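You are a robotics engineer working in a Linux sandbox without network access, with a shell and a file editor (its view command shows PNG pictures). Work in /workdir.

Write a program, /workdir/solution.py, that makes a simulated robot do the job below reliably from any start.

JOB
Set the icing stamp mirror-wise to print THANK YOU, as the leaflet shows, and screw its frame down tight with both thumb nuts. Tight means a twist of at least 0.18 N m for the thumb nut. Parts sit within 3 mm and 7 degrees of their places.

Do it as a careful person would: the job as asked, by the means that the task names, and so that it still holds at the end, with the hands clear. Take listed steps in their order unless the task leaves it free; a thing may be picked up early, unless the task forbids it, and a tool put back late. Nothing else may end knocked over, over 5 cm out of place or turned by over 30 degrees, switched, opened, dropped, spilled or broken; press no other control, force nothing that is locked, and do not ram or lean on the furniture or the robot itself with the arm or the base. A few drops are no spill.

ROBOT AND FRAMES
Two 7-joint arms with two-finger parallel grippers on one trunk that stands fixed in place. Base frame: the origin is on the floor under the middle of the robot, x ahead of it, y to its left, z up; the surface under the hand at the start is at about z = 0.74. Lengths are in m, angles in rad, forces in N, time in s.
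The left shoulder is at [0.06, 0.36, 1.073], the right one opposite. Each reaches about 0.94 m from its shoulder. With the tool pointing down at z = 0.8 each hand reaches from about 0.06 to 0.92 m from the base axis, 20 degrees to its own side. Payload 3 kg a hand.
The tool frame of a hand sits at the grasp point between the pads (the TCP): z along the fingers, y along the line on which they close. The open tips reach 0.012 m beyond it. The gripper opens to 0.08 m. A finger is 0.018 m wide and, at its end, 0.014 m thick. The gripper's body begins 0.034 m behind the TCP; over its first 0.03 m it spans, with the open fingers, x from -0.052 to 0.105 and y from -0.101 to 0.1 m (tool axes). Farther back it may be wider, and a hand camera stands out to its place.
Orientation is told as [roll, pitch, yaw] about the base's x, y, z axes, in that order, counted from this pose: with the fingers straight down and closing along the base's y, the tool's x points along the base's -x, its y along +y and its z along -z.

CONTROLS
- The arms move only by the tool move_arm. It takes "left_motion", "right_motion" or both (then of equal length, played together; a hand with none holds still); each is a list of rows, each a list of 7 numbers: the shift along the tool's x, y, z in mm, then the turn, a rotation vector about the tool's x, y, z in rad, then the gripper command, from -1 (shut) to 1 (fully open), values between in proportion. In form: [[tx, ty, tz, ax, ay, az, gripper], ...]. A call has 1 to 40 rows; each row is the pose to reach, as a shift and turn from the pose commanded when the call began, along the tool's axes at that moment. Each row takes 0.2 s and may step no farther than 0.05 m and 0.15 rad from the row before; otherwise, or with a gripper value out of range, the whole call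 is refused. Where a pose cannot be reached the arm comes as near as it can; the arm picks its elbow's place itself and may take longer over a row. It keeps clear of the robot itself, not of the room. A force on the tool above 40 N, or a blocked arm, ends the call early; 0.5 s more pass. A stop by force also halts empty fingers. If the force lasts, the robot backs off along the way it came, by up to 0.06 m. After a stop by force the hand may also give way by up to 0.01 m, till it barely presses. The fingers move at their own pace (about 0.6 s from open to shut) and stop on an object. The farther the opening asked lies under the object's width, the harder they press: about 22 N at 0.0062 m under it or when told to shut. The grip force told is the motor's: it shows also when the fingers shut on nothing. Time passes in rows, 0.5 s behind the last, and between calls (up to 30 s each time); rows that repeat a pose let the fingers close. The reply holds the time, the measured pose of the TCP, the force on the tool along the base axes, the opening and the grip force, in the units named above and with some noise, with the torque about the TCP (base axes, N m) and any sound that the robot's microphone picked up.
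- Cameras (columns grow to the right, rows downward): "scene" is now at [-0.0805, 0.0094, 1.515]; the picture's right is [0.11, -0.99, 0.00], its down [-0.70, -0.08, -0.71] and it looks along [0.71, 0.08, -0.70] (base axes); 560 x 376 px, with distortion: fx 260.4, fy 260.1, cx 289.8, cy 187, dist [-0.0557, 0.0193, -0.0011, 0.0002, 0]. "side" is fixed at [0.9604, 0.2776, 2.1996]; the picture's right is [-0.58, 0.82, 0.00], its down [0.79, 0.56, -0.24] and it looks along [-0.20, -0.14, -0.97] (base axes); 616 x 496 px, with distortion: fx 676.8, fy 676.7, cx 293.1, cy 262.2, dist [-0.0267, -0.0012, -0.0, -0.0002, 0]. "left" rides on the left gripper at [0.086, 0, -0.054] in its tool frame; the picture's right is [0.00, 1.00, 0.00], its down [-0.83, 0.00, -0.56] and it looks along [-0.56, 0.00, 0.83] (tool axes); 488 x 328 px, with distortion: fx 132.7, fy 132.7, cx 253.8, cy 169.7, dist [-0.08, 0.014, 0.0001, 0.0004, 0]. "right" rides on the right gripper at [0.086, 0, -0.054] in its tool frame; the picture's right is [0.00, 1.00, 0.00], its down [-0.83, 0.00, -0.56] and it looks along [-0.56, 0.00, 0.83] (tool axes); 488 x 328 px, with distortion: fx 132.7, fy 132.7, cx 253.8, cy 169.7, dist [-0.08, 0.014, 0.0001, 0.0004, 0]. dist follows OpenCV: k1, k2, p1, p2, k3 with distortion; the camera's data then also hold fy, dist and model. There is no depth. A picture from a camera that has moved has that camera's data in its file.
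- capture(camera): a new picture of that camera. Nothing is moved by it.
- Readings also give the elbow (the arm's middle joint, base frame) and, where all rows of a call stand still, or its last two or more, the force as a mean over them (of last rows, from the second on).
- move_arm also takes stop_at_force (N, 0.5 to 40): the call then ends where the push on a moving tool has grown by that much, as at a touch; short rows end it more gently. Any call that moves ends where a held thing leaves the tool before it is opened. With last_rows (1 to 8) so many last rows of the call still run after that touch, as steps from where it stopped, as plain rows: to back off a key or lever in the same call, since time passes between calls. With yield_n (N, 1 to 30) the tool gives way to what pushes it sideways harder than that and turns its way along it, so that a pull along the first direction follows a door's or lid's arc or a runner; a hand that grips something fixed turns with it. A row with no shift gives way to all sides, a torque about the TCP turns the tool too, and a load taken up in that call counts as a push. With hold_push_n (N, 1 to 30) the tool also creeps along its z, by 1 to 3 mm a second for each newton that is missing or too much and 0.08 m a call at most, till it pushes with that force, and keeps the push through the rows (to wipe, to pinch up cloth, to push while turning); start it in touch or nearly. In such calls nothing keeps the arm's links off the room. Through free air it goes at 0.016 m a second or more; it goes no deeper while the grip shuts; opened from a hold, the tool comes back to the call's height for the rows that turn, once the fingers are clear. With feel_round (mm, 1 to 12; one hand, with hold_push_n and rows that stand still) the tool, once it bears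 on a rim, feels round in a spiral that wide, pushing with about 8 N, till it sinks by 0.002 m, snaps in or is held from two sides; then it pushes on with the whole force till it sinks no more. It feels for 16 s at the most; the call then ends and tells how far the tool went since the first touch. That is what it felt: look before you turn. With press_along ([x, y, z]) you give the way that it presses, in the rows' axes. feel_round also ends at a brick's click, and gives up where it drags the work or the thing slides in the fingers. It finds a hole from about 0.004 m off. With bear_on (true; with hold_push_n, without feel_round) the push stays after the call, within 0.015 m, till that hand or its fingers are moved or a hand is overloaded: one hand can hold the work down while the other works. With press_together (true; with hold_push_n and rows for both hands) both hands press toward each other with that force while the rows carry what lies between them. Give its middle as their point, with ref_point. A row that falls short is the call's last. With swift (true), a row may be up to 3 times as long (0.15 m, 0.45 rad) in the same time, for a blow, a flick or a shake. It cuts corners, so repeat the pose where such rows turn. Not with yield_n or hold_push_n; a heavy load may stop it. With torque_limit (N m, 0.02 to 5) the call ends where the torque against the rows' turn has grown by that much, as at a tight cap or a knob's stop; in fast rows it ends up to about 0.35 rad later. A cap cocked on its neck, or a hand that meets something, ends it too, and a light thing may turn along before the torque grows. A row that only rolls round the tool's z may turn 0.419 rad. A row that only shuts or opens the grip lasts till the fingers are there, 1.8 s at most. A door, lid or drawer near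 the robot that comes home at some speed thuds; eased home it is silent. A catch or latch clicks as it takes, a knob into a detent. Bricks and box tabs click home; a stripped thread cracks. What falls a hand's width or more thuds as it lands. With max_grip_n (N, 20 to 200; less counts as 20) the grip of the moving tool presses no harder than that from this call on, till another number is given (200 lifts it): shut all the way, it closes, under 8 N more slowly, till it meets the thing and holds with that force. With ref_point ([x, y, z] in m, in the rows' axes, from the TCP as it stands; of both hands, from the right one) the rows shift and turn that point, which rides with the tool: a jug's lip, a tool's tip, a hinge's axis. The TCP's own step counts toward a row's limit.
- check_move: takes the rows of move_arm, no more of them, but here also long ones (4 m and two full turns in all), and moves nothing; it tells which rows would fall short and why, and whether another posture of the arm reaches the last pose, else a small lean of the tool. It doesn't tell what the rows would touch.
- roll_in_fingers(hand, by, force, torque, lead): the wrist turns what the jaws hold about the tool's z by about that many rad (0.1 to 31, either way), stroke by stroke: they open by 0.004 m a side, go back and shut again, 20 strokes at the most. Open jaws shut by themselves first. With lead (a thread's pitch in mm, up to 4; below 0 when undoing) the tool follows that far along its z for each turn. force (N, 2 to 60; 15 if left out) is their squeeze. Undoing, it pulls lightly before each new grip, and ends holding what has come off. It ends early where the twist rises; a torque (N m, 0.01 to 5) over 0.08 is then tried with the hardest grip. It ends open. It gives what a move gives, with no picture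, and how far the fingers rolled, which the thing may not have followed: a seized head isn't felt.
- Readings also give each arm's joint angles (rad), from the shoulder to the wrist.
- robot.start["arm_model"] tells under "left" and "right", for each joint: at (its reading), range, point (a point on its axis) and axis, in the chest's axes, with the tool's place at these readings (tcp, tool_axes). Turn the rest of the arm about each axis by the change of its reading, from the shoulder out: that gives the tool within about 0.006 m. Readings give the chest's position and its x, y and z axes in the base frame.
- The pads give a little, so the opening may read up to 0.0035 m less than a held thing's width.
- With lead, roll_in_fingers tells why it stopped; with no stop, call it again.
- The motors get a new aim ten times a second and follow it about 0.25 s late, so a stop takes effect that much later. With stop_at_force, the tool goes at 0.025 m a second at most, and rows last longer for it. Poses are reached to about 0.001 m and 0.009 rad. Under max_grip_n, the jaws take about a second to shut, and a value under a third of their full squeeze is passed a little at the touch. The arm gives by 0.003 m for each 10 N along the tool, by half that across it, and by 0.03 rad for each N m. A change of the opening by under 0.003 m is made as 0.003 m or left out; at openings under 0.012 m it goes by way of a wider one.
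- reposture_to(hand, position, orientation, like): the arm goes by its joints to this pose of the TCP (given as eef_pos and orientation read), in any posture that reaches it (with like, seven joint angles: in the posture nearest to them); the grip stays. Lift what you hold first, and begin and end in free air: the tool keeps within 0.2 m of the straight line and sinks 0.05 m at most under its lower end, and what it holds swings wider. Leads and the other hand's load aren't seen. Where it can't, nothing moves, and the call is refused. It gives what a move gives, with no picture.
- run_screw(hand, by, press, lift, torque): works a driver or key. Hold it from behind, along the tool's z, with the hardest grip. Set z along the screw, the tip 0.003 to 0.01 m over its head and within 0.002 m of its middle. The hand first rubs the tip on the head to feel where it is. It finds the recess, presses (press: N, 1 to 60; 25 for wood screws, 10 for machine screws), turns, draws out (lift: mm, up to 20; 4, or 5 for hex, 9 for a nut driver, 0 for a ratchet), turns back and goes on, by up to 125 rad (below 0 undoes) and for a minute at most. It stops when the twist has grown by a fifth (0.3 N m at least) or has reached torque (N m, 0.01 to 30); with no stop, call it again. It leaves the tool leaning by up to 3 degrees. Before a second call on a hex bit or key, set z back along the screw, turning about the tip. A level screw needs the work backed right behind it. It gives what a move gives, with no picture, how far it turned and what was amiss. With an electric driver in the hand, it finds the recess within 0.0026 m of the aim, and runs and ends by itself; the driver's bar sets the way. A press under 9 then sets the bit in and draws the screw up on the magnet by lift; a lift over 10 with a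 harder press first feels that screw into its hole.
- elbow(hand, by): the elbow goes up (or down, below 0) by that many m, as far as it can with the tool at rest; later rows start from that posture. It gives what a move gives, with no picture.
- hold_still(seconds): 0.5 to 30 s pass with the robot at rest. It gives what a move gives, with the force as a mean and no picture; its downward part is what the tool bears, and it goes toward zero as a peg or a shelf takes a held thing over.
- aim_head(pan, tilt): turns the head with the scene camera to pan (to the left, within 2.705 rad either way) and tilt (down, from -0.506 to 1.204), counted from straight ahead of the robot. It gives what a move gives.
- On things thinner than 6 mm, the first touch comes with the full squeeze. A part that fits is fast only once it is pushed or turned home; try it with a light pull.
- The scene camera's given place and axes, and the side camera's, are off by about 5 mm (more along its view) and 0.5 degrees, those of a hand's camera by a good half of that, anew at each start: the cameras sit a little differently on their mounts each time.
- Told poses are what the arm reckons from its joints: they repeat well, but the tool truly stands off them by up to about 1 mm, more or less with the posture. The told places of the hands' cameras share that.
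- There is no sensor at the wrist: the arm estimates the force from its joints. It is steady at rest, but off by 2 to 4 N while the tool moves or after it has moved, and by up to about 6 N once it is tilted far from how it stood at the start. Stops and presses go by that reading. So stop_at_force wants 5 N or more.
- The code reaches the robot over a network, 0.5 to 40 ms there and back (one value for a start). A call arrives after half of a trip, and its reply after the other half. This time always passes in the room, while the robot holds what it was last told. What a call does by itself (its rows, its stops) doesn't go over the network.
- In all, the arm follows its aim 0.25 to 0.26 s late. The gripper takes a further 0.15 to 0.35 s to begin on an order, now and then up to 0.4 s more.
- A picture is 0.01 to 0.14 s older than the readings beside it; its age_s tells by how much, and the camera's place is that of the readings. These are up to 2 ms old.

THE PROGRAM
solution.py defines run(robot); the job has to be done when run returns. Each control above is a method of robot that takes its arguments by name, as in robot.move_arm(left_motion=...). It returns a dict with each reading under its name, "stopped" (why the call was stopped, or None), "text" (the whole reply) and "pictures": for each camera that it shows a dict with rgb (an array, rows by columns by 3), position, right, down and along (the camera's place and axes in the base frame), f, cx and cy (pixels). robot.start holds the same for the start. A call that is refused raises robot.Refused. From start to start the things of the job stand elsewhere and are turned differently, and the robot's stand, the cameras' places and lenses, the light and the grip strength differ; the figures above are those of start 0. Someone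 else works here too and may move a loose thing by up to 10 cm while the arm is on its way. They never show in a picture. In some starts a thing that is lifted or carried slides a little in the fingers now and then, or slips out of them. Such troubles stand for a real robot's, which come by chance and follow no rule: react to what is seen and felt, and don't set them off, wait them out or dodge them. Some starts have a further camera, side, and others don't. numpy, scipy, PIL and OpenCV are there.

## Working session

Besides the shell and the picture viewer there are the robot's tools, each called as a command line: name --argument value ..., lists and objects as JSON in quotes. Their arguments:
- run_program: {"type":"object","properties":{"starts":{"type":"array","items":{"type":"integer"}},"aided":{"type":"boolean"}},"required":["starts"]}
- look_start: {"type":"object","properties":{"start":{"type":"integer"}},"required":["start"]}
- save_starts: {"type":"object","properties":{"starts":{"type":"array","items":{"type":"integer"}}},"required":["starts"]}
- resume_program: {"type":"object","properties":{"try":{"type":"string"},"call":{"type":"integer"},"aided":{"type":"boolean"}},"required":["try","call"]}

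Start 0 reads:
t: 0.0
left_eef_pos: [0.5302, 0.2137, 1.1026]
left_orientation: [0.0, -0.002, 0.0]
left_contact_force: [0.0, 0.0, 0.0]
left_moment: [0.0, 0.0, 0.0]
left_width: 0.0799
left_gripper_force: 0.0
left_joint angles: [0.194, -0.19, 0.101, 2.201, 0.021, 1.129, 0.284]
left_elbow: [0.0791, 0.3482, 1.3989]
right_eef_pos: [0.5197, -0.2512, 1.0521]
right_orientation: [0.0, 0.0, 0.0]
right_contact_force: [0.0, 0.0, 0.0]
right_moment: [0.0, 0.0, 0.0]
right_width: 0.0799
right_gripper_force: 0.1
right_joint angles: [0.141, -0.202, 0.087, 2.349, 0.021, 0.995, 0.216]
right_elbow: [0.076, -0.3498, 1.3989]
chest position: [0.0001, -0.0, 1.0731]
chest axes: [[1.0, 0.0, 0.0], [0.0, 1.0, 0.0], [0.0, 0.0, 1.0]]
head pan, tilt: [0.112, 0.78]
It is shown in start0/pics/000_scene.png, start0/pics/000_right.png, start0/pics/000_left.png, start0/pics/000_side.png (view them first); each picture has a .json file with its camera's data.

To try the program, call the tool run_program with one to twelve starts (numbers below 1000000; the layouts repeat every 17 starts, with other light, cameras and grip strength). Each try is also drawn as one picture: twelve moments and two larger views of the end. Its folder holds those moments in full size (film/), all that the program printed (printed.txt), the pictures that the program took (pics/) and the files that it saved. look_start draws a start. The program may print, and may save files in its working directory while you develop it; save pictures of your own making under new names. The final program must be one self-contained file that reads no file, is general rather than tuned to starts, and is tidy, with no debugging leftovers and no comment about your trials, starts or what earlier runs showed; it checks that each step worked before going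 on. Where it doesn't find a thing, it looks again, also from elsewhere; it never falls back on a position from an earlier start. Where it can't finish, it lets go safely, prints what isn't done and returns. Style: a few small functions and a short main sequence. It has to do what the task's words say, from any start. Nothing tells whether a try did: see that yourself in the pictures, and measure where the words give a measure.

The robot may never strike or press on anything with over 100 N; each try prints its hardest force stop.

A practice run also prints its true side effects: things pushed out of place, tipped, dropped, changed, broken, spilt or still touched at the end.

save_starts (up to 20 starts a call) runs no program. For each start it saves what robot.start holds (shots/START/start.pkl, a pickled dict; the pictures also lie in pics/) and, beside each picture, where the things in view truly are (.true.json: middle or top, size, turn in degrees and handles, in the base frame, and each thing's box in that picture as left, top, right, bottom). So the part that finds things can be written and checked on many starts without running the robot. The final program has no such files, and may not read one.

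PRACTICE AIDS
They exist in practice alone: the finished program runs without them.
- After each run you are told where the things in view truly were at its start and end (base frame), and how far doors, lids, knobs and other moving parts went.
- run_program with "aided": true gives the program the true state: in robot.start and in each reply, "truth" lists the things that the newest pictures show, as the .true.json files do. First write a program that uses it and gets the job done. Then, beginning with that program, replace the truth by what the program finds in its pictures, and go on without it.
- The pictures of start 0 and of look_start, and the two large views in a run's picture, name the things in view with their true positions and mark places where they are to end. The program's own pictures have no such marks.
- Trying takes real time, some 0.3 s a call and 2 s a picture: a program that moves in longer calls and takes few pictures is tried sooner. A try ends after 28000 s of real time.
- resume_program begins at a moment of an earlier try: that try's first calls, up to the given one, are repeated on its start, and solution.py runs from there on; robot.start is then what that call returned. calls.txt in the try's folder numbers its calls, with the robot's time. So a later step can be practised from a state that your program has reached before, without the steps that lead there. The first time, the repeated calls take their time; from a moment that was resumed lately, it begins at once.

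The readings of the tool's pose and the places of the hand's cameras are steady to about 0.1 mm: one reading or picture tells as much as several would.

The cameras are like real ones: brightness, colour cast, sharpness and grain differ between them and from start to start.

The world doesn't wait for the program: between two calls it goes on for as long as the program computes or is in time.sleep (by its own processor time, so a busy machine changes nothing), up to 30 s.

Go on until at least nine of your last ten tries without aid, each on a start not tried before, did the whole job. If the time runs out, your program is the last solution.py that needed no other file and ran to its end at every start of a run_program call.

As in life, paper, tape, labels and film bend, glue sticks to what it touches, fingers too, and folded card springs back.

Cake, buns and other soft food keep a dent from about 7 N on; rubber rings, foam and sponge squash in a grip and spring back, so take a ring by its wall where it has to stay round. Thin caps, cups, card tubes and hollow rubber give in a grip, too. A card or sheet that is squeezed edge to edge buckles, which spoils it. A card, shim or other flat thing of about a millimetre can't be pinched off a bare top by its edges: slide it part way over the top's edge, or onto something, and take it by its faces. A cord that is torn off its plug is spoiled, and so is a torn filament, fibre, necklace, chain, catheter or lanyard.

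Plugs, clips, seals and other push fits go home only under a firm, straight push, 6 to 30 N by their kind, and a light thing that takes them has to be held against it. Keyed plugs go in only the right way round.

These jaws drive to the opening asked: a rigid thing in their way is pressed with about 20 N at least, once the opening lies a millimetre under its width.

```bash
cd /workdir; ls -laR . | head -60; cat start0/pics/*.json; nproc; python3 -V
```

```text
.:
total 16
drwxr-xr-x  4 agent agent 4096 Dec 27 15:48 .
drwxr-xr-x 22 root  root  4096 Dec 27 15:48 ..
drwxr-xr-x  2 agent agent 4096 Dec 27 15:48 pics
drwxr-xr-x  3 agent agent 4096 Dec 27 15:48 start0

./pics:
total 8
drwxr-xr-x 2 agent agent 4096 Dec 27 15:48 .
drwxr-xr-x 4 agent agent 4096 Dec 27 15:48 ..

./start0:
total 12
drwxr-xr-x 3 agent agent 4096 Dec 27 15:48 .
drwxr-xr-x 4 agent agent 4096 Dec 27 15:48 ..
drwxr-xr-x 2 agent agent 4096 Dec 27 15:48 pics

./start0/pics:
total 1236
drwxr-xr-x 2 agent agent   4096 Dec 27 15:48 .
drwxr-xr-x 3 agent agent   4096 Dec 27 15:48 ..
-rw-r--r-- 1 agent agent    270 Jan  1  1970 000_left.json
-rw-r--r-- 1 agent agent 205161 Jan  1  1970 000_left.png
-rw-r--r-- 1 agent agent    270 Jan  1  1970 000_right.json
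-rw-r--r-- 1 agent agent 255032 Jan  1  1970 000_right.png
-rw-r--r-- 1 agent agent    277 Jan  1  1970 000_scene.json
-rw-r--r-- 1 agent agent 333885 Jan  1  1970 000_scene.png
-rw-r--r-- 1 agent agent    275 Jan  1  1970 000_side.json
-rw-r--r-- 1 agent agent 437058 Jan  1  1970 000_side.png
{"position": [0.4433, 0.2141, 1.1559], "right": [-0.0007, 1.0, 0.0005], "down": [0.8268, 0.0003, 0.5625], "along": [0.5625, 0.0009, -0.8268], "f": 132.7, "cx": 253.8, "cy": 169.7, "fy": 132.7, "dist": [-0.08, 0.014, 0.0001, 0.0004, 0], "model": "radial", "age_s": 0.118}{"position": [0.4338, -0.2507, 1.1057], "right": [-0.0008, 1.0, 0.0008], "down": [0.8271, 0.0001, 0.5622], "along": [0.5622, 0.001, -0.8271], "f": 132.7, "cx": 253.8, "cy": 169.7, "fy": 132.7, "dist": [-0.08, 0.014, 0.0001, 0.0004, 0], "model": "radial", "age_s": 0.115}{"position": [-0.0805, 0.0094, 1.515], "right": [0.1113, -0.9938, 0.0], "down": [-0.6993, -0.0783, -0.7105], "along": [0.7061, 0.0791, -0.7037], "f": 260.4, "cx": 289.8, "cy": 187.0, "fy": 260.1, "dist": [-0.0557, 0.0193, -0.0011, 0.0002, 0], "model": "radial", "age_s": 0.087}{"position": [0.9604, 0.2776, 2.1996], "right": [-0.5766, 0.817, 0.0], "down": [0.7931, 0.5597, -0.2401], "along": [-0.1961, -0.1384, -0.9708], "f": 676.8, "cx": 293.1, "cy": 262.2, "fy": 676.7, "dist": [-0.0267, -0.0012, -0.0, -0.0002, 0], "model": "radial", "age_s": 0.116}2
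Python 3.13.15
```

View /workdir/start0/pics/000_scene.png

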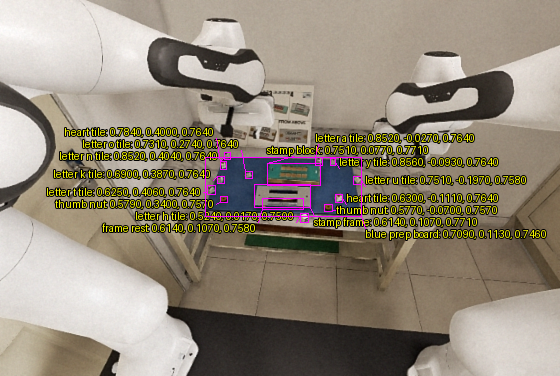

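View /workdir/start0/pics/000_right.png

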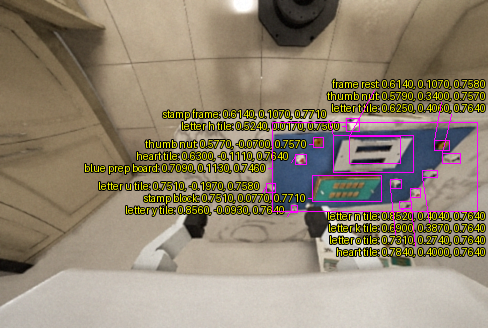

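View /workdir/start0/pics/000_left.png

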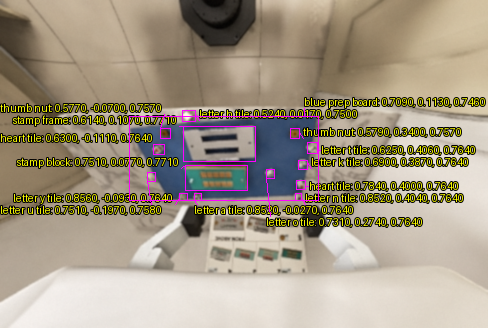

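View /workdir/start0/pics/000_side.png

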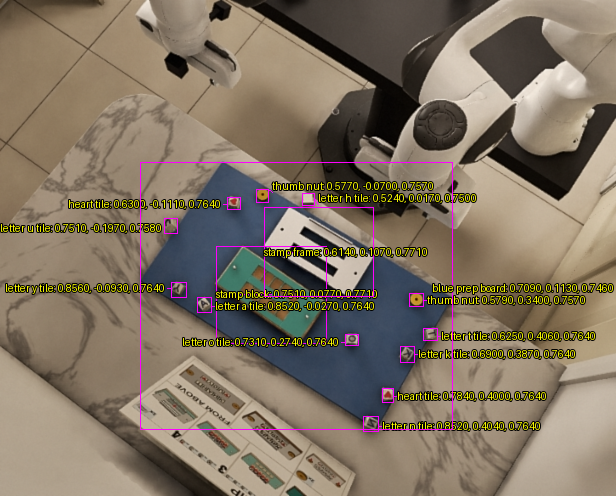

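save_starts --starts '[0,1,2,3,4,5,6,7,8,9,10,11,12,13,14,15,16]'

```text
shots/0: start.pkl, pics/000_scene.true.json, pics/000_right.true.json, pics/000_left.true.json, pics/000_side.true.json
shots/1: start.pkl, pics/000_scene.true.json, pics/000_right.true.json, pics/000_left.true.json, pics/000_side.true.json
shots/2: start.pkl, pics/000_scene.true.json, pics/000_right.true.json, pics/000_left.true.json, pics/000_side.true.json
shots/3: start.pkl, pics/000_scene.true.json, pics/000_right.true.json, pics/000_left.true.json, pics/000_side.true.json
shots/4: start.pkl, pics/000_scene.true.json, pics/000_right.true.json, pics/000_left.true.json, pics/000_side.true.json
shots/5: start.pkl, pics/000_scene.true.json, pics/000_right.true.json, pics/000_left.true.json
shots/6: start.pkl, pics/000_scene.true.json, pics/000_right.true.json, pics/000_left.true.json, pics/000_side.true.json
shots/7: start.pkl, pics/000_scene.true.json, pics/000_right.true.json, pics/000_left.true.json, pics/000_side.true.json
shots/8: start.pkl, pics/000_scene.true.json, pics/000_right.true.json, pics/000_left.true.json, pics/000_side.true.json
shots/9: start.pkl, pics/000_scene.true.json, pics/000_right.true.json, pics/000_left.true.json, pics/000_side.true.json
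shots/10: start.pkl, pics/000_scene.true.json, pics/000_right.true.json, pics/000_left.true.json
shots/11: start.pkl, pics/000_scene.true.json, pics/000_right.true.json, pics/000_left.true.json, pics/000_side.true.json
shots/12: start.pkl, pics/000_scene.true.json, pics/000_right.true.json, pics/000_left.true.json, pics/000_side.true.json
shots/13: start.pkl, pics/000_scene.true.json, pics/000_right.true.json, pics/000_left.true.json, pics/000_side.true.json
shots/14: start.pkl, pics/000_scene.true.json, pics/000_right.true.json, pics/000_left.true.json, pics/000_side.true.json
shots/15: start.pkl, pics/000_scene.true.json, pics/000_right.true.json, pics/000_left.true.json, pics/000_side.true.json
shots/16: start.pkl, pics/000_scene.true.json, pics/000_right.true.json, pics/000_left.true.json, pics/000_side.true.json
```

```bash
cd /workdir; ls shots/0 shots/0/pics; cat shots/0/pics/000_side.true.json; python3 -c "
import pickle
d=pickle.load(open('shots/0/start.pkl','rb'))
for k,v in d.items():
    if k!='pictures': print(k, v)
for k,v in d['pictures'].items(): print(k,{a:(b if a!='rgb' else b.shape) for a,b in v.items()})
"; pip list 2>/dev/null
```

```text
shots/0:
pics
start.pkl

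shots/0/pics:
000_left.json
000_left.png
000_left.true.json
000_right.json
000_right.png
000_right.true.json
000_scene.json
000_scene.png
000_scene.true.json
000_side.json
000_side.png
000_side.true.json
{"time_s": 0.0, "things": [{"name": "stamp block", "centre": [0.751, 0.077, 0.771], "size": [0.222, 0.104, 0.039], "yaw": 90.0, "tilt": 0, "foot_top_z": [0.752, 0.791], "box": [216, 246, 326, 343]}, {"name": "letter t tile", "centre": [0.625, 0.406, 0.764], "size": [0.02, 0.026, 0.024], "yaw": 47.0, "tilt": 0, "foot_top_z": [0.752, 0.775], "box": [423, 328, 437, 340]}, {"name": "letter h tile", "centre": [0.524, 0.017, 0.75], "size": [0.02, 0.026, 0.024], "yaw": 38.0, "tilt": 90, "foot_top_z": [0.74, 0.76], "box": [302, 193, 314, 205]}, {"name": "letter a tile", "centre": [0.852, -0.027, 0.764], "size": [0.02, 0.026, 0.024], "yaw": 162.0, "tilt": 0, "foot_top_z": [0.752, 0.775], "box": [197, 297, 211, 312]}, {"name": "letter n tile", "centre": [0.852, 0.404, 0.764], "size": [0.02, 0.026, 0.024], "yaw": -169.0, "tilt": 0, "foot_top_z": [0.752, 0.775], "box": [363, 416, 378, 431]}, {"name": "letter k tile", "centre": [0.69, 0.387, 0.764], "size": [0.02, 0.026, 0.024], "yaw": 93.0, "tilt": 0, "foot_top_z": [0.752, 0.775], "box": [400, 346, 414, 362]}, {"name": "heart tile", "centre": [0.63, -0.111, 0.764], "size": [0.02, 0.026, 0.024], "yaw": 24.0, "tilt": 0, "foot_top_z": [0.752, 0.775], "box": [227, 197, 240, 209]}, {"name": "letter y tile", "centre": [0.856, -0.093, 0.764], "size": [0.02, 0.026, 0.024], "yaw": -84.0, "tilt": 0, "foot_top_z": [0.752, 0.775], "box": [171, 282, 186, 297]}, {"name": "letter o tile", "centre": [0.731, 0.274, 0.764], "size": [0.02, 0.026, 0.024], "yaw": 31.0, "tilt": 0, "foot_top_z": [0.752, 0.775], "box": [345, 334, 358, 345]}, {"name": "letter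 u tile", "centre": [0.751, -0.197, 0.758], "size": [0.02, 0.026, 0.024], "yaw": -32.0, "tilt": 33, "foot_top_z": [0.739, 0.777], "box": [164, 218, 177, 233]}, {"name": "heart tile", "centre": [0.784, 0.4, 0.764], "size": [0.02, 0.026, 0.024], "yaw": -60.0, "tilt": 0, "foot_top_z": [0.752, 0.775], "box": [382, 388, 393, 402]}, {"name": "stamp frame", "centre": [0.614, 0.107, 0.771], "size": [0.216, 0.104, 0.015], "yaw": -87.0, "tilt": 0, "foot_top_z": [0.764, 0.779], "box": [264, 207, 373, 296]}, {"name": "thumb nut", "centre": [0.579, 0.34, 0.757], "size": [0.027, 0.027, 0.011], "yaw": 149.0, "tilt": 0, "foot_top_z": [0.752, 0.763], "box": [409, 293, 423, 306]}, {"name": "thumb nut", "centre": [0.577, -0.07, 0.757], "size": [0.027, 0.027, 0.011], "yaw": -97.0, "tilt": 0, "foot_top_z": [0.752, 0.763], "box": [256, 189, 268, 202]}, {"name": "frame rest", "centre": [0.614, 0.107, 0.758], "size": [0.156, 0.1, 0.012], "yaw": -87.0, "tilt": 0, "foot_top_z": [0.752, 0.764]}, {"name": "blue prep board", "centre": [0.709, 0.113, 0.746], "size": [0.6, 0.33, 0.012], "yaw": -87.0, "tilt": 0, "foot_top_z": [0.74, 0.752], "box": [140, 162, 452, 429]}]}stopped None
text t: 0.0
left_eef_pos: [0.5302, 0.2137, 1.1026]
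left_orientation: [0.0, -0.002, 0.0]
left_contact_force: [0.0, 0.0, 0.0]
left_moment: [0.0, 0.0, 0.0]
left_width: 0.0799
left_gripper_force: 0.0
left_joint angles: [0.194, -0.19, 0.101, 2.201, 0.021, 1.129, 0.284]
left_elbow: [0.0791, 0.3482, 1.3989]
right_eef_pos: [0.5197, -0.2512, 1.0521]
right_orientation: [0.0, 0.0, 0.0]
right_contact_force: [0.0, 0.0, 0.0]
right_moment: [0.0, 0.0, 0.0]
right_width: 0.0799
right_gripper_force: 0.1
right_joint angles: [0.141, -0.202, 0.087, 2.349, 0.021, 0.995, 0.216]
right_elbow: [0.076, -0.3498, 1.3989]
chest position: [0.0001, -0.0, 1.0731]
chest axes: [[1.0, 0.0, 0.0], [0.0, 1.0, 0.0], [0.0, 0.0, 1.0]]
head pan, tilt: [0.112, 0.78]
t 0.0
left_eef_pos [0.5302, 0.2137, 1.1026]
left_orientation [0.0, -0.002, 0.0]
left_contact_force [0.0, 0.0, 0.0]
left_moment [0.0, 0.0, 0.0]
left_width 0.0799
left_gripper_force 0.0
left_joint angles [0.194, -0.19, 0.101, 2.201, 0.021, 1.129, 0.284]
left_elbow [0.0791, 0.3482, 1.3989]
right_eef_pos [0.5197, -0.2512, 1.0521]
right_orientation [0.0, 0.0, 0.0]
right_contact_force [0.0, 0.0, 0.0]
right_moment [0.0, 0.0, 0.0]
right_width 0.0799
right_gripper_force 0.1
right_joint angles [0.141, -0.202, 0.087, 2.349, 0.021, 0.995, 0.216]
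right_elbow [0.076, -0.3498, 1.3989]
chest position [0.0001, -0.0, 1.0731]
chest axes [[1.0, 0.0, 0.0], [0.0, 1.0, 0.0], [0.0, 0.0, 1.0]]
head pan, tilt [0.112, 0.78]
arm_model {'left': {'at': [0.19443, -0.19007, 0.1014, 2.20069, 0.02112, 1.12905, 0.28484], 'range': [[-2.86234, 2.86234], [-1.72788, 1.72788], [-2.86234, 2.86234], [0.10472, 3.03687], [-2.86234, 2.86234], [-0.57596, 3.12414], [-3.64774, 2.07694]], 'point': [[0.06, 0.36, 0.0], [0.06, 0.36, 0.0], [0.0014, 0.3715, 0.3103], [0.0789, 0.3478, 0.3258], [0.4455, 0.2385, 0.2366], [0.4455, 0.2385, 0.2366], [0.53, 0.2138, 0.1297]], 'axis': [[0.0, 0.0, -1.0], [0.1932, 0.9812, 0.0], [0.1853, -0.0365, -0.982], [0.2898, 0.9569, 0.0191], [-0.868, 0.2543, 0.4266], [0.2812, 0.9597, 0.0], [-0.0009, 0.0003, 1.0]], 'slides': [False, False, False, False, False, False, False], 'tcp': [0.5301, 0.2137, 0.0297], 'tool_axes': [[-1.0, 0.0002, -0.0009], [0.0002, 1.0, -0.0003], [0.0009, -0.0003, -1.0]]}, 'right': {'at': [0.14155, -0.20246, 0.08779, 2.34852, 0.02094, 0.99449, 0.21642], 'range': [[-2.86234, 2.86234], [-1.72788, 1.72788], [-2.86234, 2.86234], [0.10472, 3.03687], [-2.86234, 2.86234], [-0.57596, 3.12414], [-3.64774, 2.07694]], 'point': [[0.06, -0.36, 0.0], [0.06, -0.36, 0.0], [-0.0029, -0.369, 0.3095], [0.0758, -0.3504, 0.3261], [0.4338, -0.2701, 0.1861], [0.4338, -0.2701, 0.1861], [0.5198, -0.2512, 0.0791]], 'axis': [[0.0, 0.0, 1.0], [-0.1411, 0.99, 0.0], [-0.1991, -0.0284, 0.9796], [-0.2256, 0.9741, -0.0176], [0.8192, 0.1798, -0.5446], [-0.2145, 0.9767, -0.0001], [0.0003, 0.0, -1.0]], 'slides': [False, False, False, False, False, False, False], 'tcp': [0.5198, -0.2512, -0.0209], 'tool_axes': [[-1.0, 0.0002, -0.0003], [0.0002, 1.0, 0.0], [0.0003, 0.0, -1.0]]}}
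scene {'position': array([-0.0805,  0.0094,  1.515 ]), 'right': array([ 0.1113, -0.9938,  0.    ]), 'down': array([-0.6993, -0.0783, -0.7105]), 'along': array([ 0.7061,  0.0791, -0.7037]), 'f': 260.4, 'cx': 289.8, 'cy': 187.0, 'fy': 260.1, 'dist': array([-0.0557,  0.0193, -0.0011,  0.0002,  0.    ]), 'model': 'radial', 'age_s': 0.087, 'rgb': (376, 560, 3)}
right {'position': array([ 0.4338, -0.2507,  1.1057]), 'right': array([-8.e-04,  1.e+00,  8.e-04]), 'down': array([8.271e-01, 1.000e-04, 5.622e-01]), 'along': array([ 0.5622,  0.001 , -0.8271]), 'f': 132.7, 'cx': 253.8, 'cy': 169.7, 'fy': 132.7, 'dist': array([-0.08  ,  0.014 ,  0.0001,  0.0004,  0.    ]), 'model': 'radial', 'age_s': 0.115, 'rgb': (328, 488, 3)}
left {'position': array([0.4433, 0.2141, 1.1559]), 'right': array([-7.e-04,  1.e+00,  5.e-04]), 'down': array([8.268e-01, 3.000e-04, 5.625e-01]), 'along': array([ 0.5625,  0.0009, -0.8268]), 'f': 132.7, 'cx': 253.8, 'cy': 169.7, 'fy': 132.7, 'dist': array([-0.08  ,  0.014 ,  0.0001,  0.0004,  0.    ]), 'model': 'radial', 'age_s': 0.118, 'rgb': (328, 488, 3)}
side {'position': array([0.9604, 0.2776, 2.1996]), 'right': array([-0.5766,  0.817 ,  0.    ]), 'down': array([ 0.7931,  0.5597, -0.2401]), 'along': array([-0.1961, -0.1384, -0.9708]), 'f': 676.8, 'cx': 293.1, 'cy': 262.2, 'fy': 676.7, 'dist': array([-0.0267, -0.0012, -0.    , -0.0002,  0.    ]), 'model': 'radial', 'age_s': 0.116, 'rgb': (496, 616, 3)}
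```

View /workdir/v/a.png

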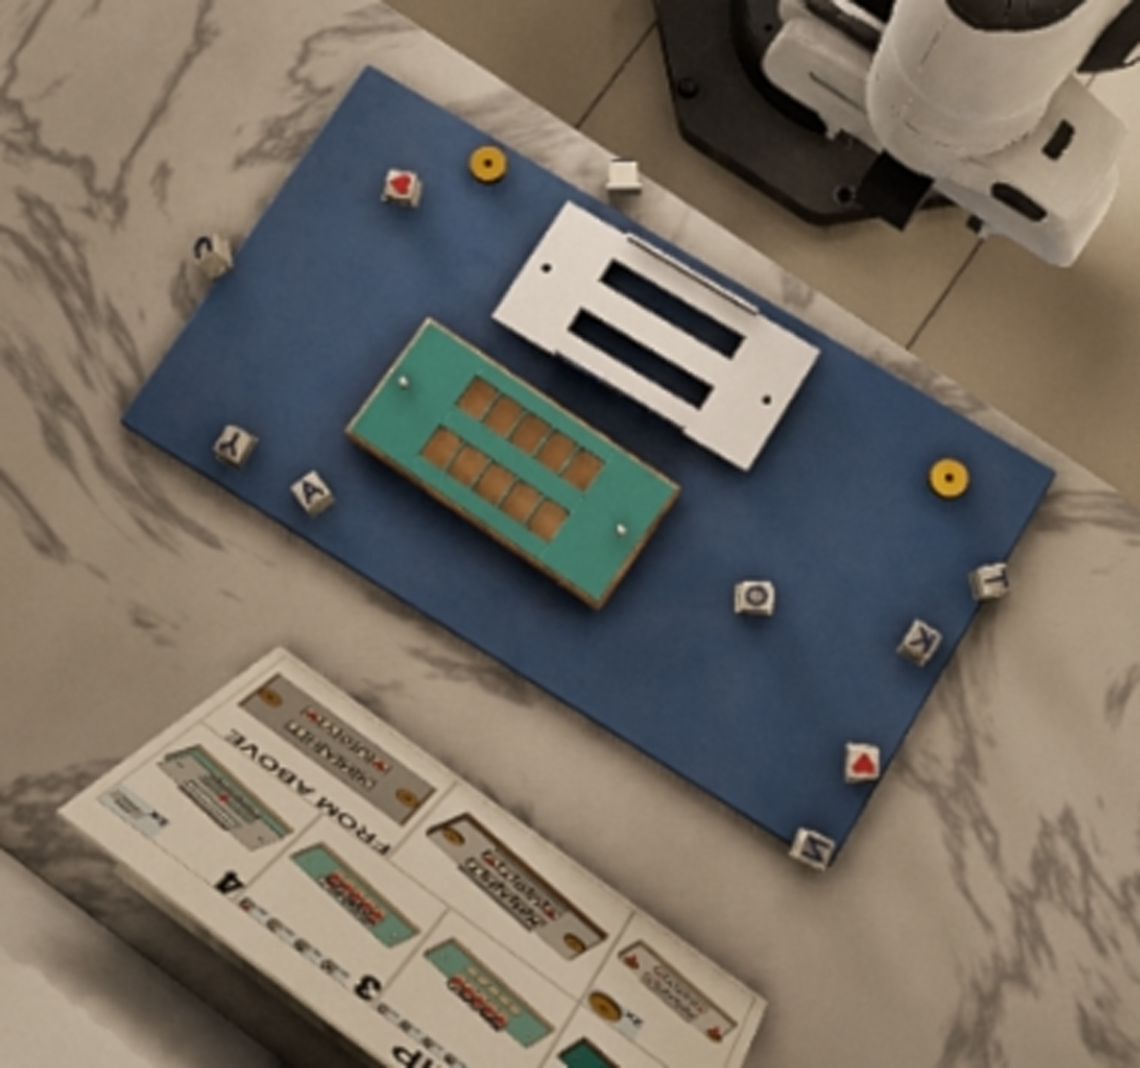

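View /workdir/v/b.png

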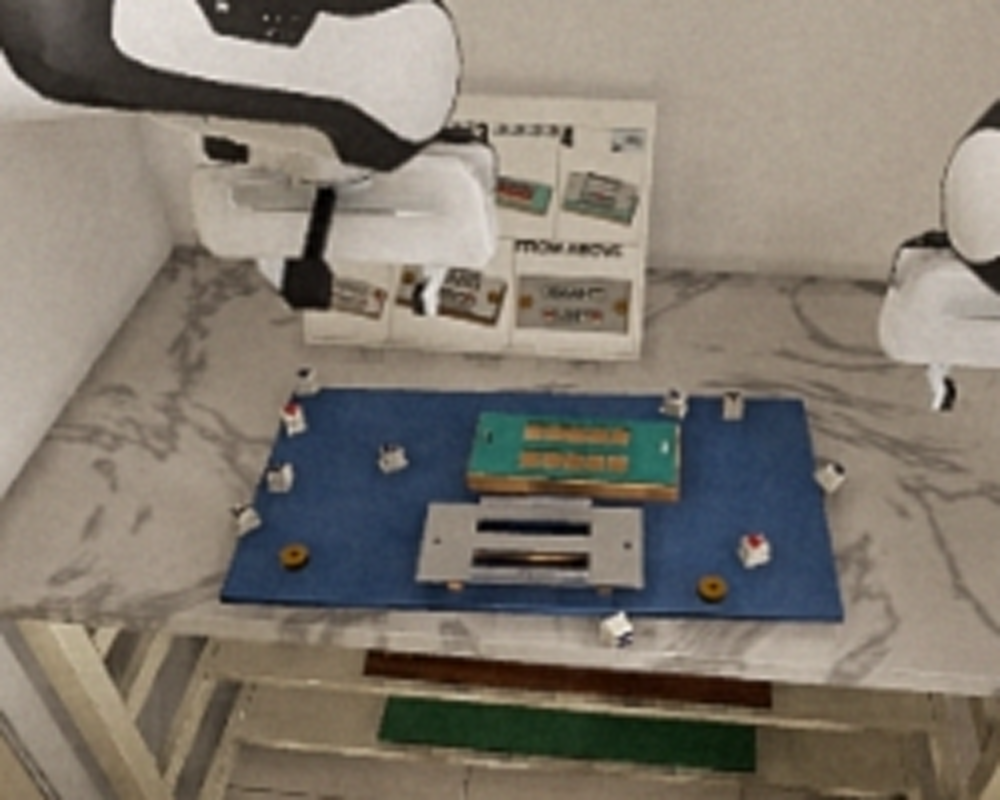

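```bash
cd /workdir; python3 -c "
from tools import *
ims=[]
for s in range(1,17):
    d=pickle.load(open(f'shots/{s}/start.pkl','rb'))
    print(s, d['left_eef_pos'],d['right_eef_pos'],d['head pan, tilt'],d['chest position'],{k:(v['rgb'].shape[:2],v['f'],np.round(v['position'],2).tolist()) for k,v in d['pictures'].items()})
    a=d['pictures']['scene']['rgb']
    ims.append(cv2.resize(a,(480,322),interpolation=cv2.INTER_AREA))
save(np.vstack([np.hstack(ims[i:i+4]) for i in range(0,16,4)]),'v/a.png')
"

```

```text
Traceback (most recent call last):
  File "<string>", line 6, in <module>
    print(s, d['left_eef_pos'],d['right_eef_pos'],d['head pan, tilt'],d['chest position'],{k:(v['rgb'].shape[:2],v['f'],np.round(v['position'],2).tolist()) for k,v in d['pictures'].items()})
                                                  ~^^^^^^^^^^^^^^^^^^
KeyError: 'head pan, tilt'
```

View /workdir/v/a.png

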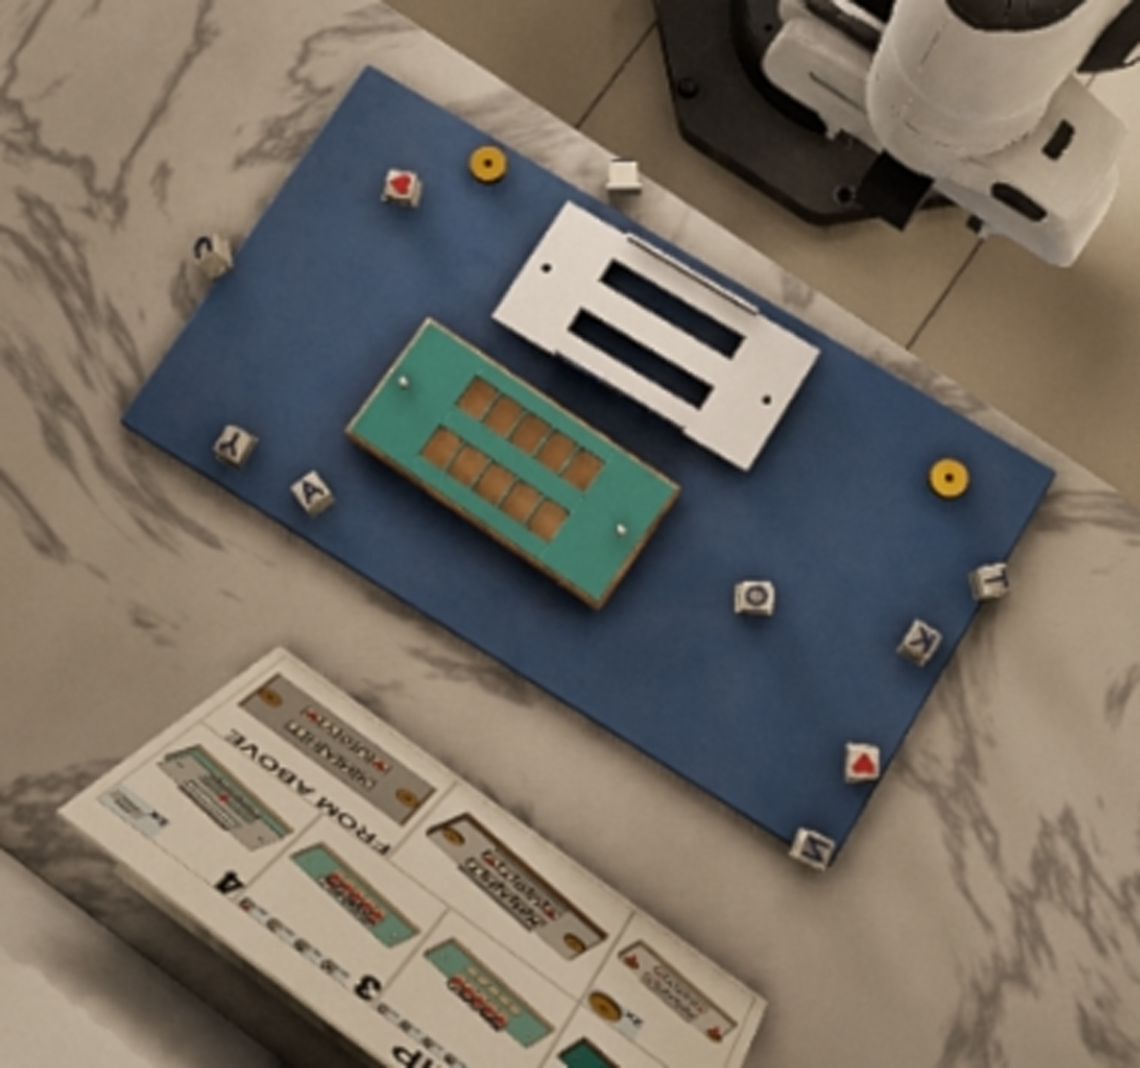

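```bash
cd /workdir; python3 -c "
from tools import *
ims=[]
for s in range(1,17):
    d=pickle.load(open(f'shots/{s}/start.pkl','rb'))
    if s==1: print(list(d.keys()))
    print(s, d['left_eef_pos'],d['right_eef_pos'],d.get('head pan, tilt'),d.get('chest position'),{k:(v['rgb'].shape[:2],v['f'],np.round(v['position'],2).tolist()) for k,v in d['pictures'].items()})
    a=d['pictures']['scene']['rgb']
    ims.append(cv2.resize(a,(480,322),interpolation=cv2.INTER_AREA))
save(np.vstack([np.hstack(ims[i:i+4]) for i in range(0,16,4)]),'v/a.png')
"

```

```text
['stopped', 'text', 't', 'left_eef_pos', 'left_orientation', 'left_contact_force', 'left_moment', 'left_width', 'left_gripper_force', 'left_joint angles', 'left_elbow', 'right_eef_pos', 'right_orientation', 'right_contact_force', 'right_moment', 'right_width', 'right_gripper_force', 'right_joint angles', 'right_elbow', 'chest position', 'chest axes', 'pictures', 'arm_model']
1 [0.6259, 0.158, 1.0721] [0.4475, -0.3606, 1.0884] None [0.0002, 0.0, 1.0729] {'scene': ((376, 560), 485.3, [0.96, -0.08, 2.3]), 'right': ((328, 488), 132.7, [0.36, -0.36, 1.14]), 'left': ((328, 488), 132.7, [0.54, 0.16, 1.13]), 'side': ((496, 616), 676.8, [-0.8, -2.02, 2.3])}
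2 [0.6011, 0.2828, 1.0281] [0.6183, -0.2052, 1.0104] [0.079, 0.787] [0.0, 0.0002, 1.0729] {'scene': ((376, 560), 308.7, [-0.08, 0.01, 1.51]), 'right': ((328, 488), 132.7, [0.53, -0.21, 1.06]), 'left': ((328, 488), 132.7, [0.52, 0.28, 1.08]), 'side': ((496, 616), 676.8, [1.01, 0.03, 2.26])}
3 [0.551, 0.2395, 1.0163] [0.5146, -0.239, 0.9996] [0.307, 0.761] [-0.0002, -0.0001, 1.073] {'scene': ((376, 560), 235.9, [-0.08, 0.03, 1.52]), 'right': ((328, 488), 132.7, [0.43, -0.24, 1.05]), 'left': ((328, 488), 132.7, [0.46, 0.24, 1.07]), 'side': ((496, 616), 676.8, [0.98, 0.09, 2.24])}
4 [0.522, 0.0958, 1.0693] [0.5511, -0.3608, 1.0481] None [-0.0001, -0.0001, 1.0731] {'scene': ((376, 560), 485.3, [0.63, 0.39, 2.33]), 'right': ((328, 488), 132.7, [0.46, -0.36, 1.1]), 'left': ((328, 488), 132.7, [0.44, 0.1, 1.12]), 'side': ((496, 616), 676.8, [-1.53, -1.92, 1.85])}
5 [0.5072, 0.1686, 1.0816] [0.5913, -0.2867, 1.0409] [0.103, 0.801] [0.0002, -0.0001, 1.073] {'scene': ((376, 560), 247.4, [-0.08, 0.01, 1.51]), 'right': ((328, 488), 132.7, [0.5, -0.29, 1.09]), 'left': ((328, 488), 132.7, [0.42, 0.17, 1.14])}
6 [0.4987, 0.1487, 1.0815] [0.4516, -0.2854, 1.088] None [-0.0002, 0.0002, 1.073] {'scene': ((376, 560), 485.3, [0.86, -1.73, 2.07]), 'right': ((328, 488), 132.7, [0.36, -0.28, 1.14]), 'left': ((328, 488), 132.7, [0.41, 0.15, 1.13]), 'side': ((496, 616), 676.8, [-1.42, -1.83, 2.07])}
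7 [0.5329, 0.2949, 1.014] [0.5403, -0.2557, 1.0153] [-0.005, 0.789] [0.0001, -0.0001, 1.0731] {'scene': ((376, 560), 249.1, [-0.08, -0.0, 1.51]), 'right': ((328, 488), 132.7, [0.45, -0.26, 1.07]), 'left': ((328, 488), 132.7, [0.45, 0.29, 1.07]), 'side': ((496, 616), 676.8, [1.04, -1.64, 1.86])}
8 [0.4864, 0.2549, 1.0431] [0.6032, -0.3008, 1.0212] [0.035, 0.787] [0.0, 0.0, 1.0728] {'scene': ((376, 560), 229.6, [-0.08, 0.0, 1.51]), 'right': ((328, 488), 132.7, [0.52, -0.3, 1.07]), 'left': ((328, 488), 132.7, [0.4, 0.26, 1.1]), 'side': ((496, 616), 676.8, [0.92, -1.61, 2.09])}
9 [0.6012, 0.2821, 1.0515] [0.6504, -0.2426, 1.0135] [-0.026, 0.792] [-0.0001, 0.0001, 1.073] {'scene': ((376, 560), 228.9, [-0.08, -0.0, 1.51]), 'right': ((328, 488), 132.7, [0.56, -0.24, 1.07]), 'left': ((328, 488), 132.7, [0.51, 0.28, 1.1]), 'side': ((496, 616), 676.8, [0.78, 0.57, 2.06])}
10 [0.5472, 0.1871, 0.9977] [0.5418, -0.266, 1.0218] [0.005, 0.784] [0.0, 0.0, 1.0731] {'scene': ((376, 560), 242.6, [-0.08, 0.0, 1.51]), 'right': ((328, 488), 132.7, [0.46, -0.27, 1.08]), 'left': ((328, 488), 132.7, [0.46, 0.19, 1.05])}
11 [0.5995, 0.2911, 1.0322] [0.4744, -0.2041, 1.0297] None [0.0002, -0.0, 1.0729] {'scene': ((376, 560), 485.3, [1.02, -0.04, 2.29]), 'right': ((328, 488), 132.7, [0.39, -0.2, 1.08]), 'left': ((328, 488), 132.7, [0.51, 0.29, 1.09]), 'side': ((496, 616), 676.8, [-0.93, -1.83, 2.29])}
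12 [0.5472, 0.2168, 1.0626] [0.5711, -0.2562, 1.0477] [0.089, 0.801] [-0.0, -0.0, 1.073] {'scene': ((376, 560), 266.9, [-0.08, 0.01, 1.51]), 'right': ((328, 488), 132.7, [0.48, -0.26, 1.1]), 'left': ((328, 488), 132.7, [0.46, 0.22, 1.12]), 'side': ((496, 616), 676.8, [0.85, 0.31, 2.18])}
13 [0.498, 0.1943, 1.0777] [0.5563, -0.2199, 1.0147] [0.126, 0.777] [0.0, 0.0002, 1.073] {'scene': ((376, 560), 279.3, [-0.08, 0.01, 1.52]), 'right': ((328, 488), 132.7, [0.47, -0.22, 1.07]), 'left': ((328, 488), 132.7, [0.41, 0.19, 1.13]), 'side': ((496, 616), 676.8, [0.84, -1.78, 1.97])}
14 [0.5778, 0.2707, 1.0521] [0.5619, -0.2258, 1.0171] [0.127, 0.764] [0.0001, -0.0, 1.0731] {'scene': ((376, 560), 273.4, [-0.08, 0.01, 1.52]), 'right': ((328, 488), 132.7, [0.48, -0.22, 1.07]), 'left': ((328, 488), 132.7, [0.49, 0.27, 1.11]), 'side': ((496, 616), 676.8, [1.0, 0.28, 2.12])}
15 [0.5478, 0.1418, 1.0146] [0.5141, -0.2427, 1.0105] [0.052, 0.778] [0.0001, 0.0001, 1.073] {'scene': ((376, 560), 287.2, [-0.08, 0.0, 1.52]), 'right': ((328, 488), 132.7, [0.43, -0.24, 1.06]), 'left': ((328, 488), 132.7, [0.46, 0.14, 1.07]), 'side': ((496, 616), 676.8, [1.04, 0.45, 1.9])}
16 [0.6231, 0.1968, 1.0147] [0.4582, -0.255, 1.0778] [-0.175, 0.609] [-0.0001, 0.0001, 1.0731] {'scene': ((376, 560), 295.0, [-0.07, -0.02, 1.53]), 'right': ((328, 488), 132.7, [0.37, -0.26, 1.13]), 'left': ((328, 488), 132.7, [0.54, 0.2, 1.07]), 'side': ((496, 616), 641.6, [1.01, 0.41, 1.94])}
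```

View /workdir/v/a.png

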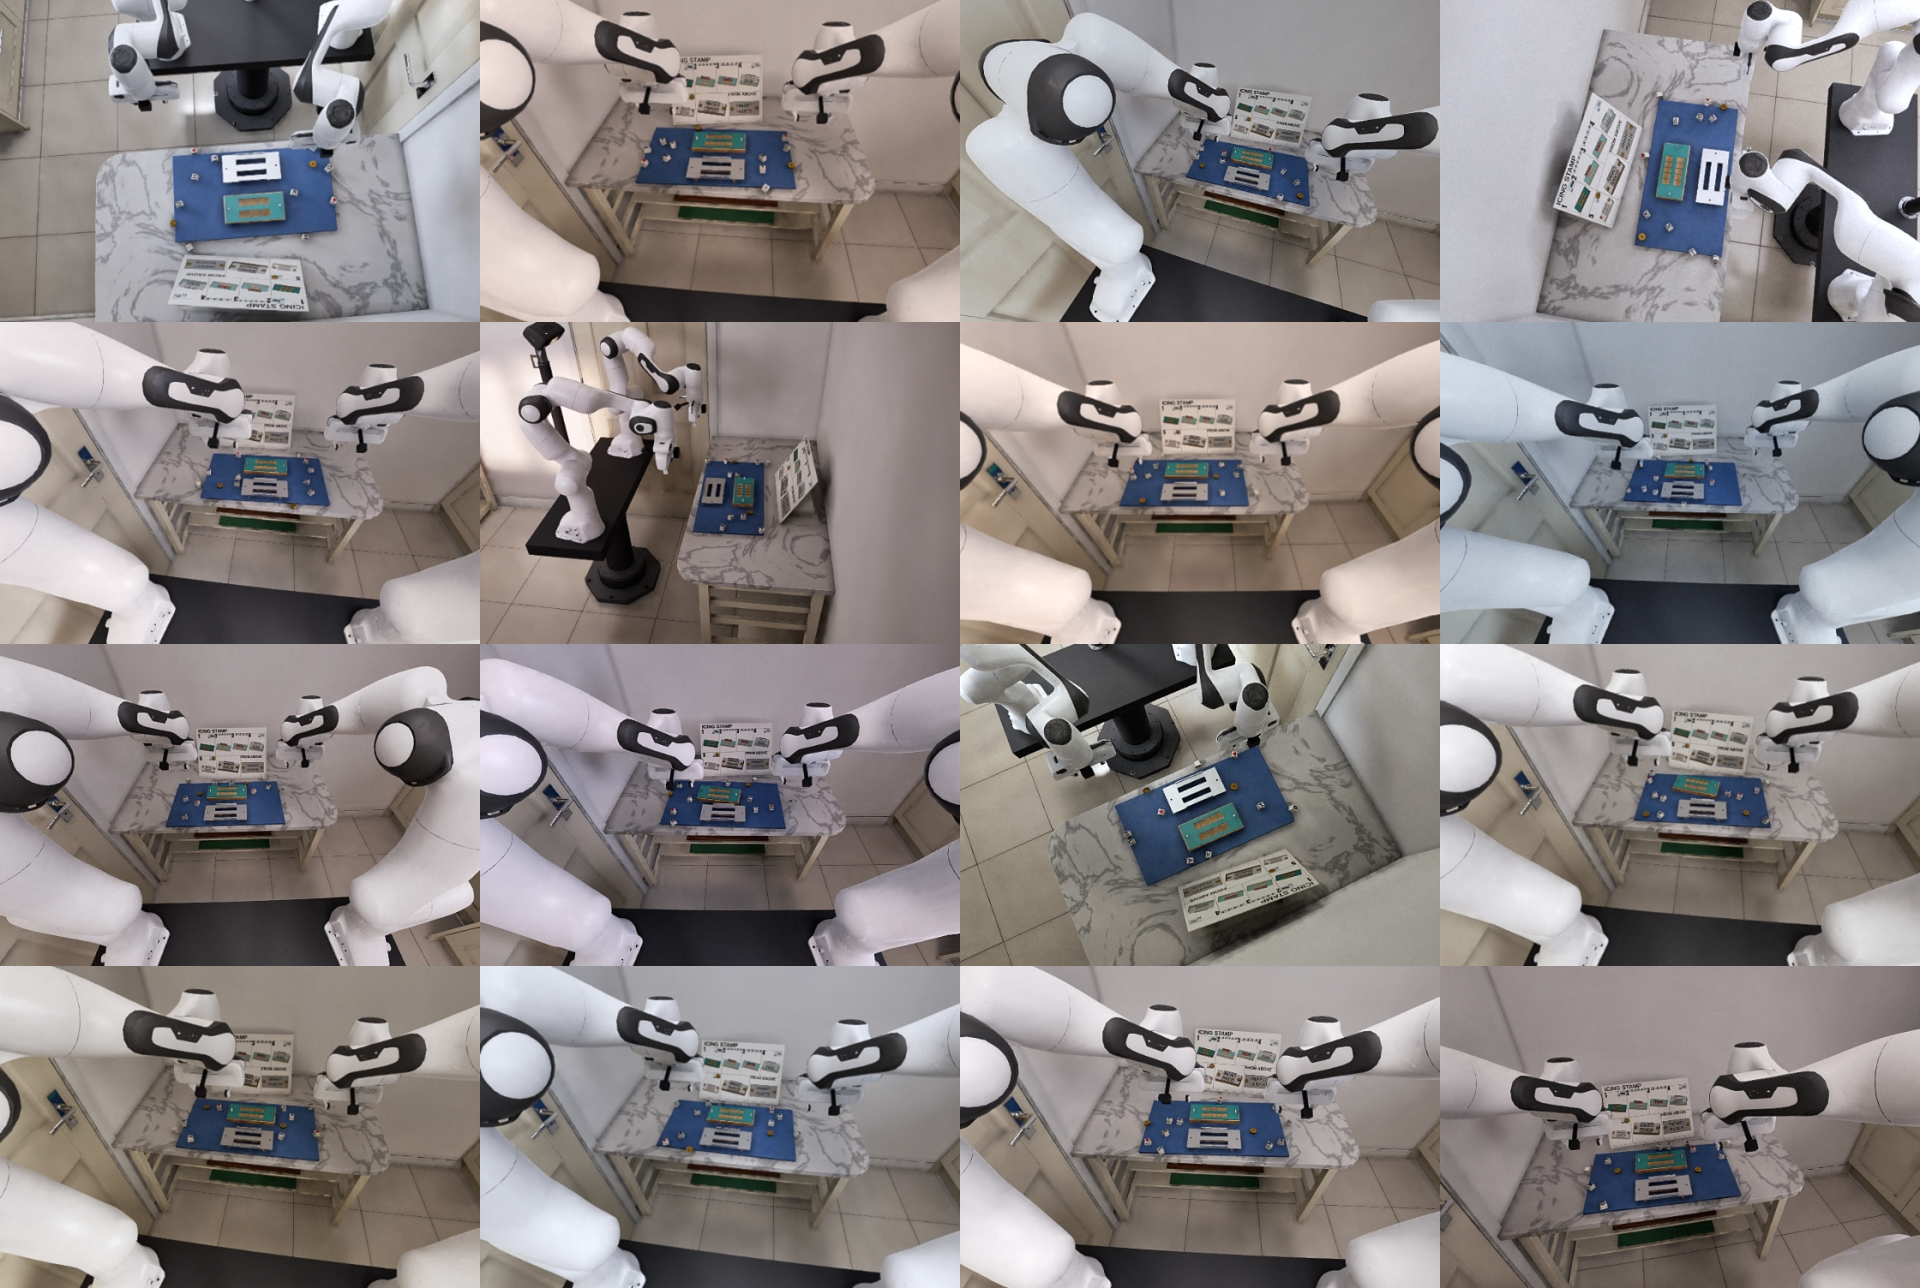

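```bash
cd /workdir; cat > lib0.py <<'E'
import numpy as np, cv2, pickle
from scipy.spatial.transform import Rotation as Rot
R0=np.diag([-1.,1.,-1.])
def ori(roll=0,pitch=0,yaw=0): return Rot.from_euler('xyz',[roll,pitch,yaw]).as_matrix()@R0
class Arm:
    def __init__(s,robot,name,st):
        s.robot=robot;s.name=name;s.st=st;s.grip=1.0
    @property
    def p(s): return np.array(s.st['r'][s.name+'_eef_pos'],float)
    @property
    def R(s): return ori(*s.st['r'][s.name+'_orientation'])
    def rows(s,p,R,step=0.04,astep=0.13):
        d=s.R.T@(np.array(p)-s.p); rv=Rot.from_matrix(s.R.T@R).as_rotvec()
        n=int(max(1,np.ceil(np.linalg.norm(d)/step),np.ceil(np.linalg.norm(rv)/astep)))
        return [[*(d*1000*k/n).tolist(),*(rv*k/n).tolist(),s.grip] for k in range(1,n+1)]
    def go(s,p,R=None,step=0.04,**kw):
        R=s.R if R is None else R
        r=s.robot.move_arm(**{s.name+'_motion':s.rows(p,R,step)},**kw)
        s.st['r']=r
        print(s.name,'go',np.round(p,4),'->',s.p,r[s.name+'_orientation'],r['stopped'],r[s.name+'_joint angles'],list(r.get('pictures',{})))
        return r
    def look(s):
        r=s.robot.capture(camera=s.name); return r['pictures'][s.name]
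E
cat > ex1.py <<'E'
def run(robot):
    st={'r':robot.start}
    L=Arm(robot,'left',st);Rr=Arm(robot,'right',st)
    r=Rr.go([0.5,-0.4,1.05]); print(r['text'])
    L.go([0.8,0.2,1.0],ori(0,-0.4,0)); r=robot.capture(camera='left'); print(r['text'], r.keys())
    for z,x in ((0.93,0.97),(0.83,0.93)):
        for y in (0.32,0.24,0.16,0.08):
            L.go([x,y,z+0.02],ori(0,-0.35,0),stop_at_force=None) if False else L.go([x-0.02,y,z+0.02],ori(0,-0.35,0))
            L.look()
        L.go([0.85,0.2,z+0.02],ori(0,-0.35,0))
    L.go([0.75,0.1,0.9],ori());L.look()
    L.go([0.78,0.077,0.83],ori());L.look()
    L.go([0.78,0.15,0.82],ori());L.look()
    L.go([0.66,0.107,0.83],ori());L.look()
    L.go([0.66,0.19,0.81],ori());L.look()
    L.go([0.79,0.274,0.80],ori());L.look()
    L.go([0.73,0.274,0.80],ori());L.look()
    L.go([0.70,0.39,0.80],ori());L.look()
    L.go([0.64,0.34,0.80],ori());L.look()
    L.go([0.58,0.34,0.79],ori());L.look()
    L.go([0.58,0.1,0.82],ori());L.look()
    L.go([0.58,0.02,0.80],ori());L.look()
    L.go([0.52,0.02,0.80],ori());L.look()
E
cat lib0.py ex1.py > solution.py
```

```text
(no output)
```

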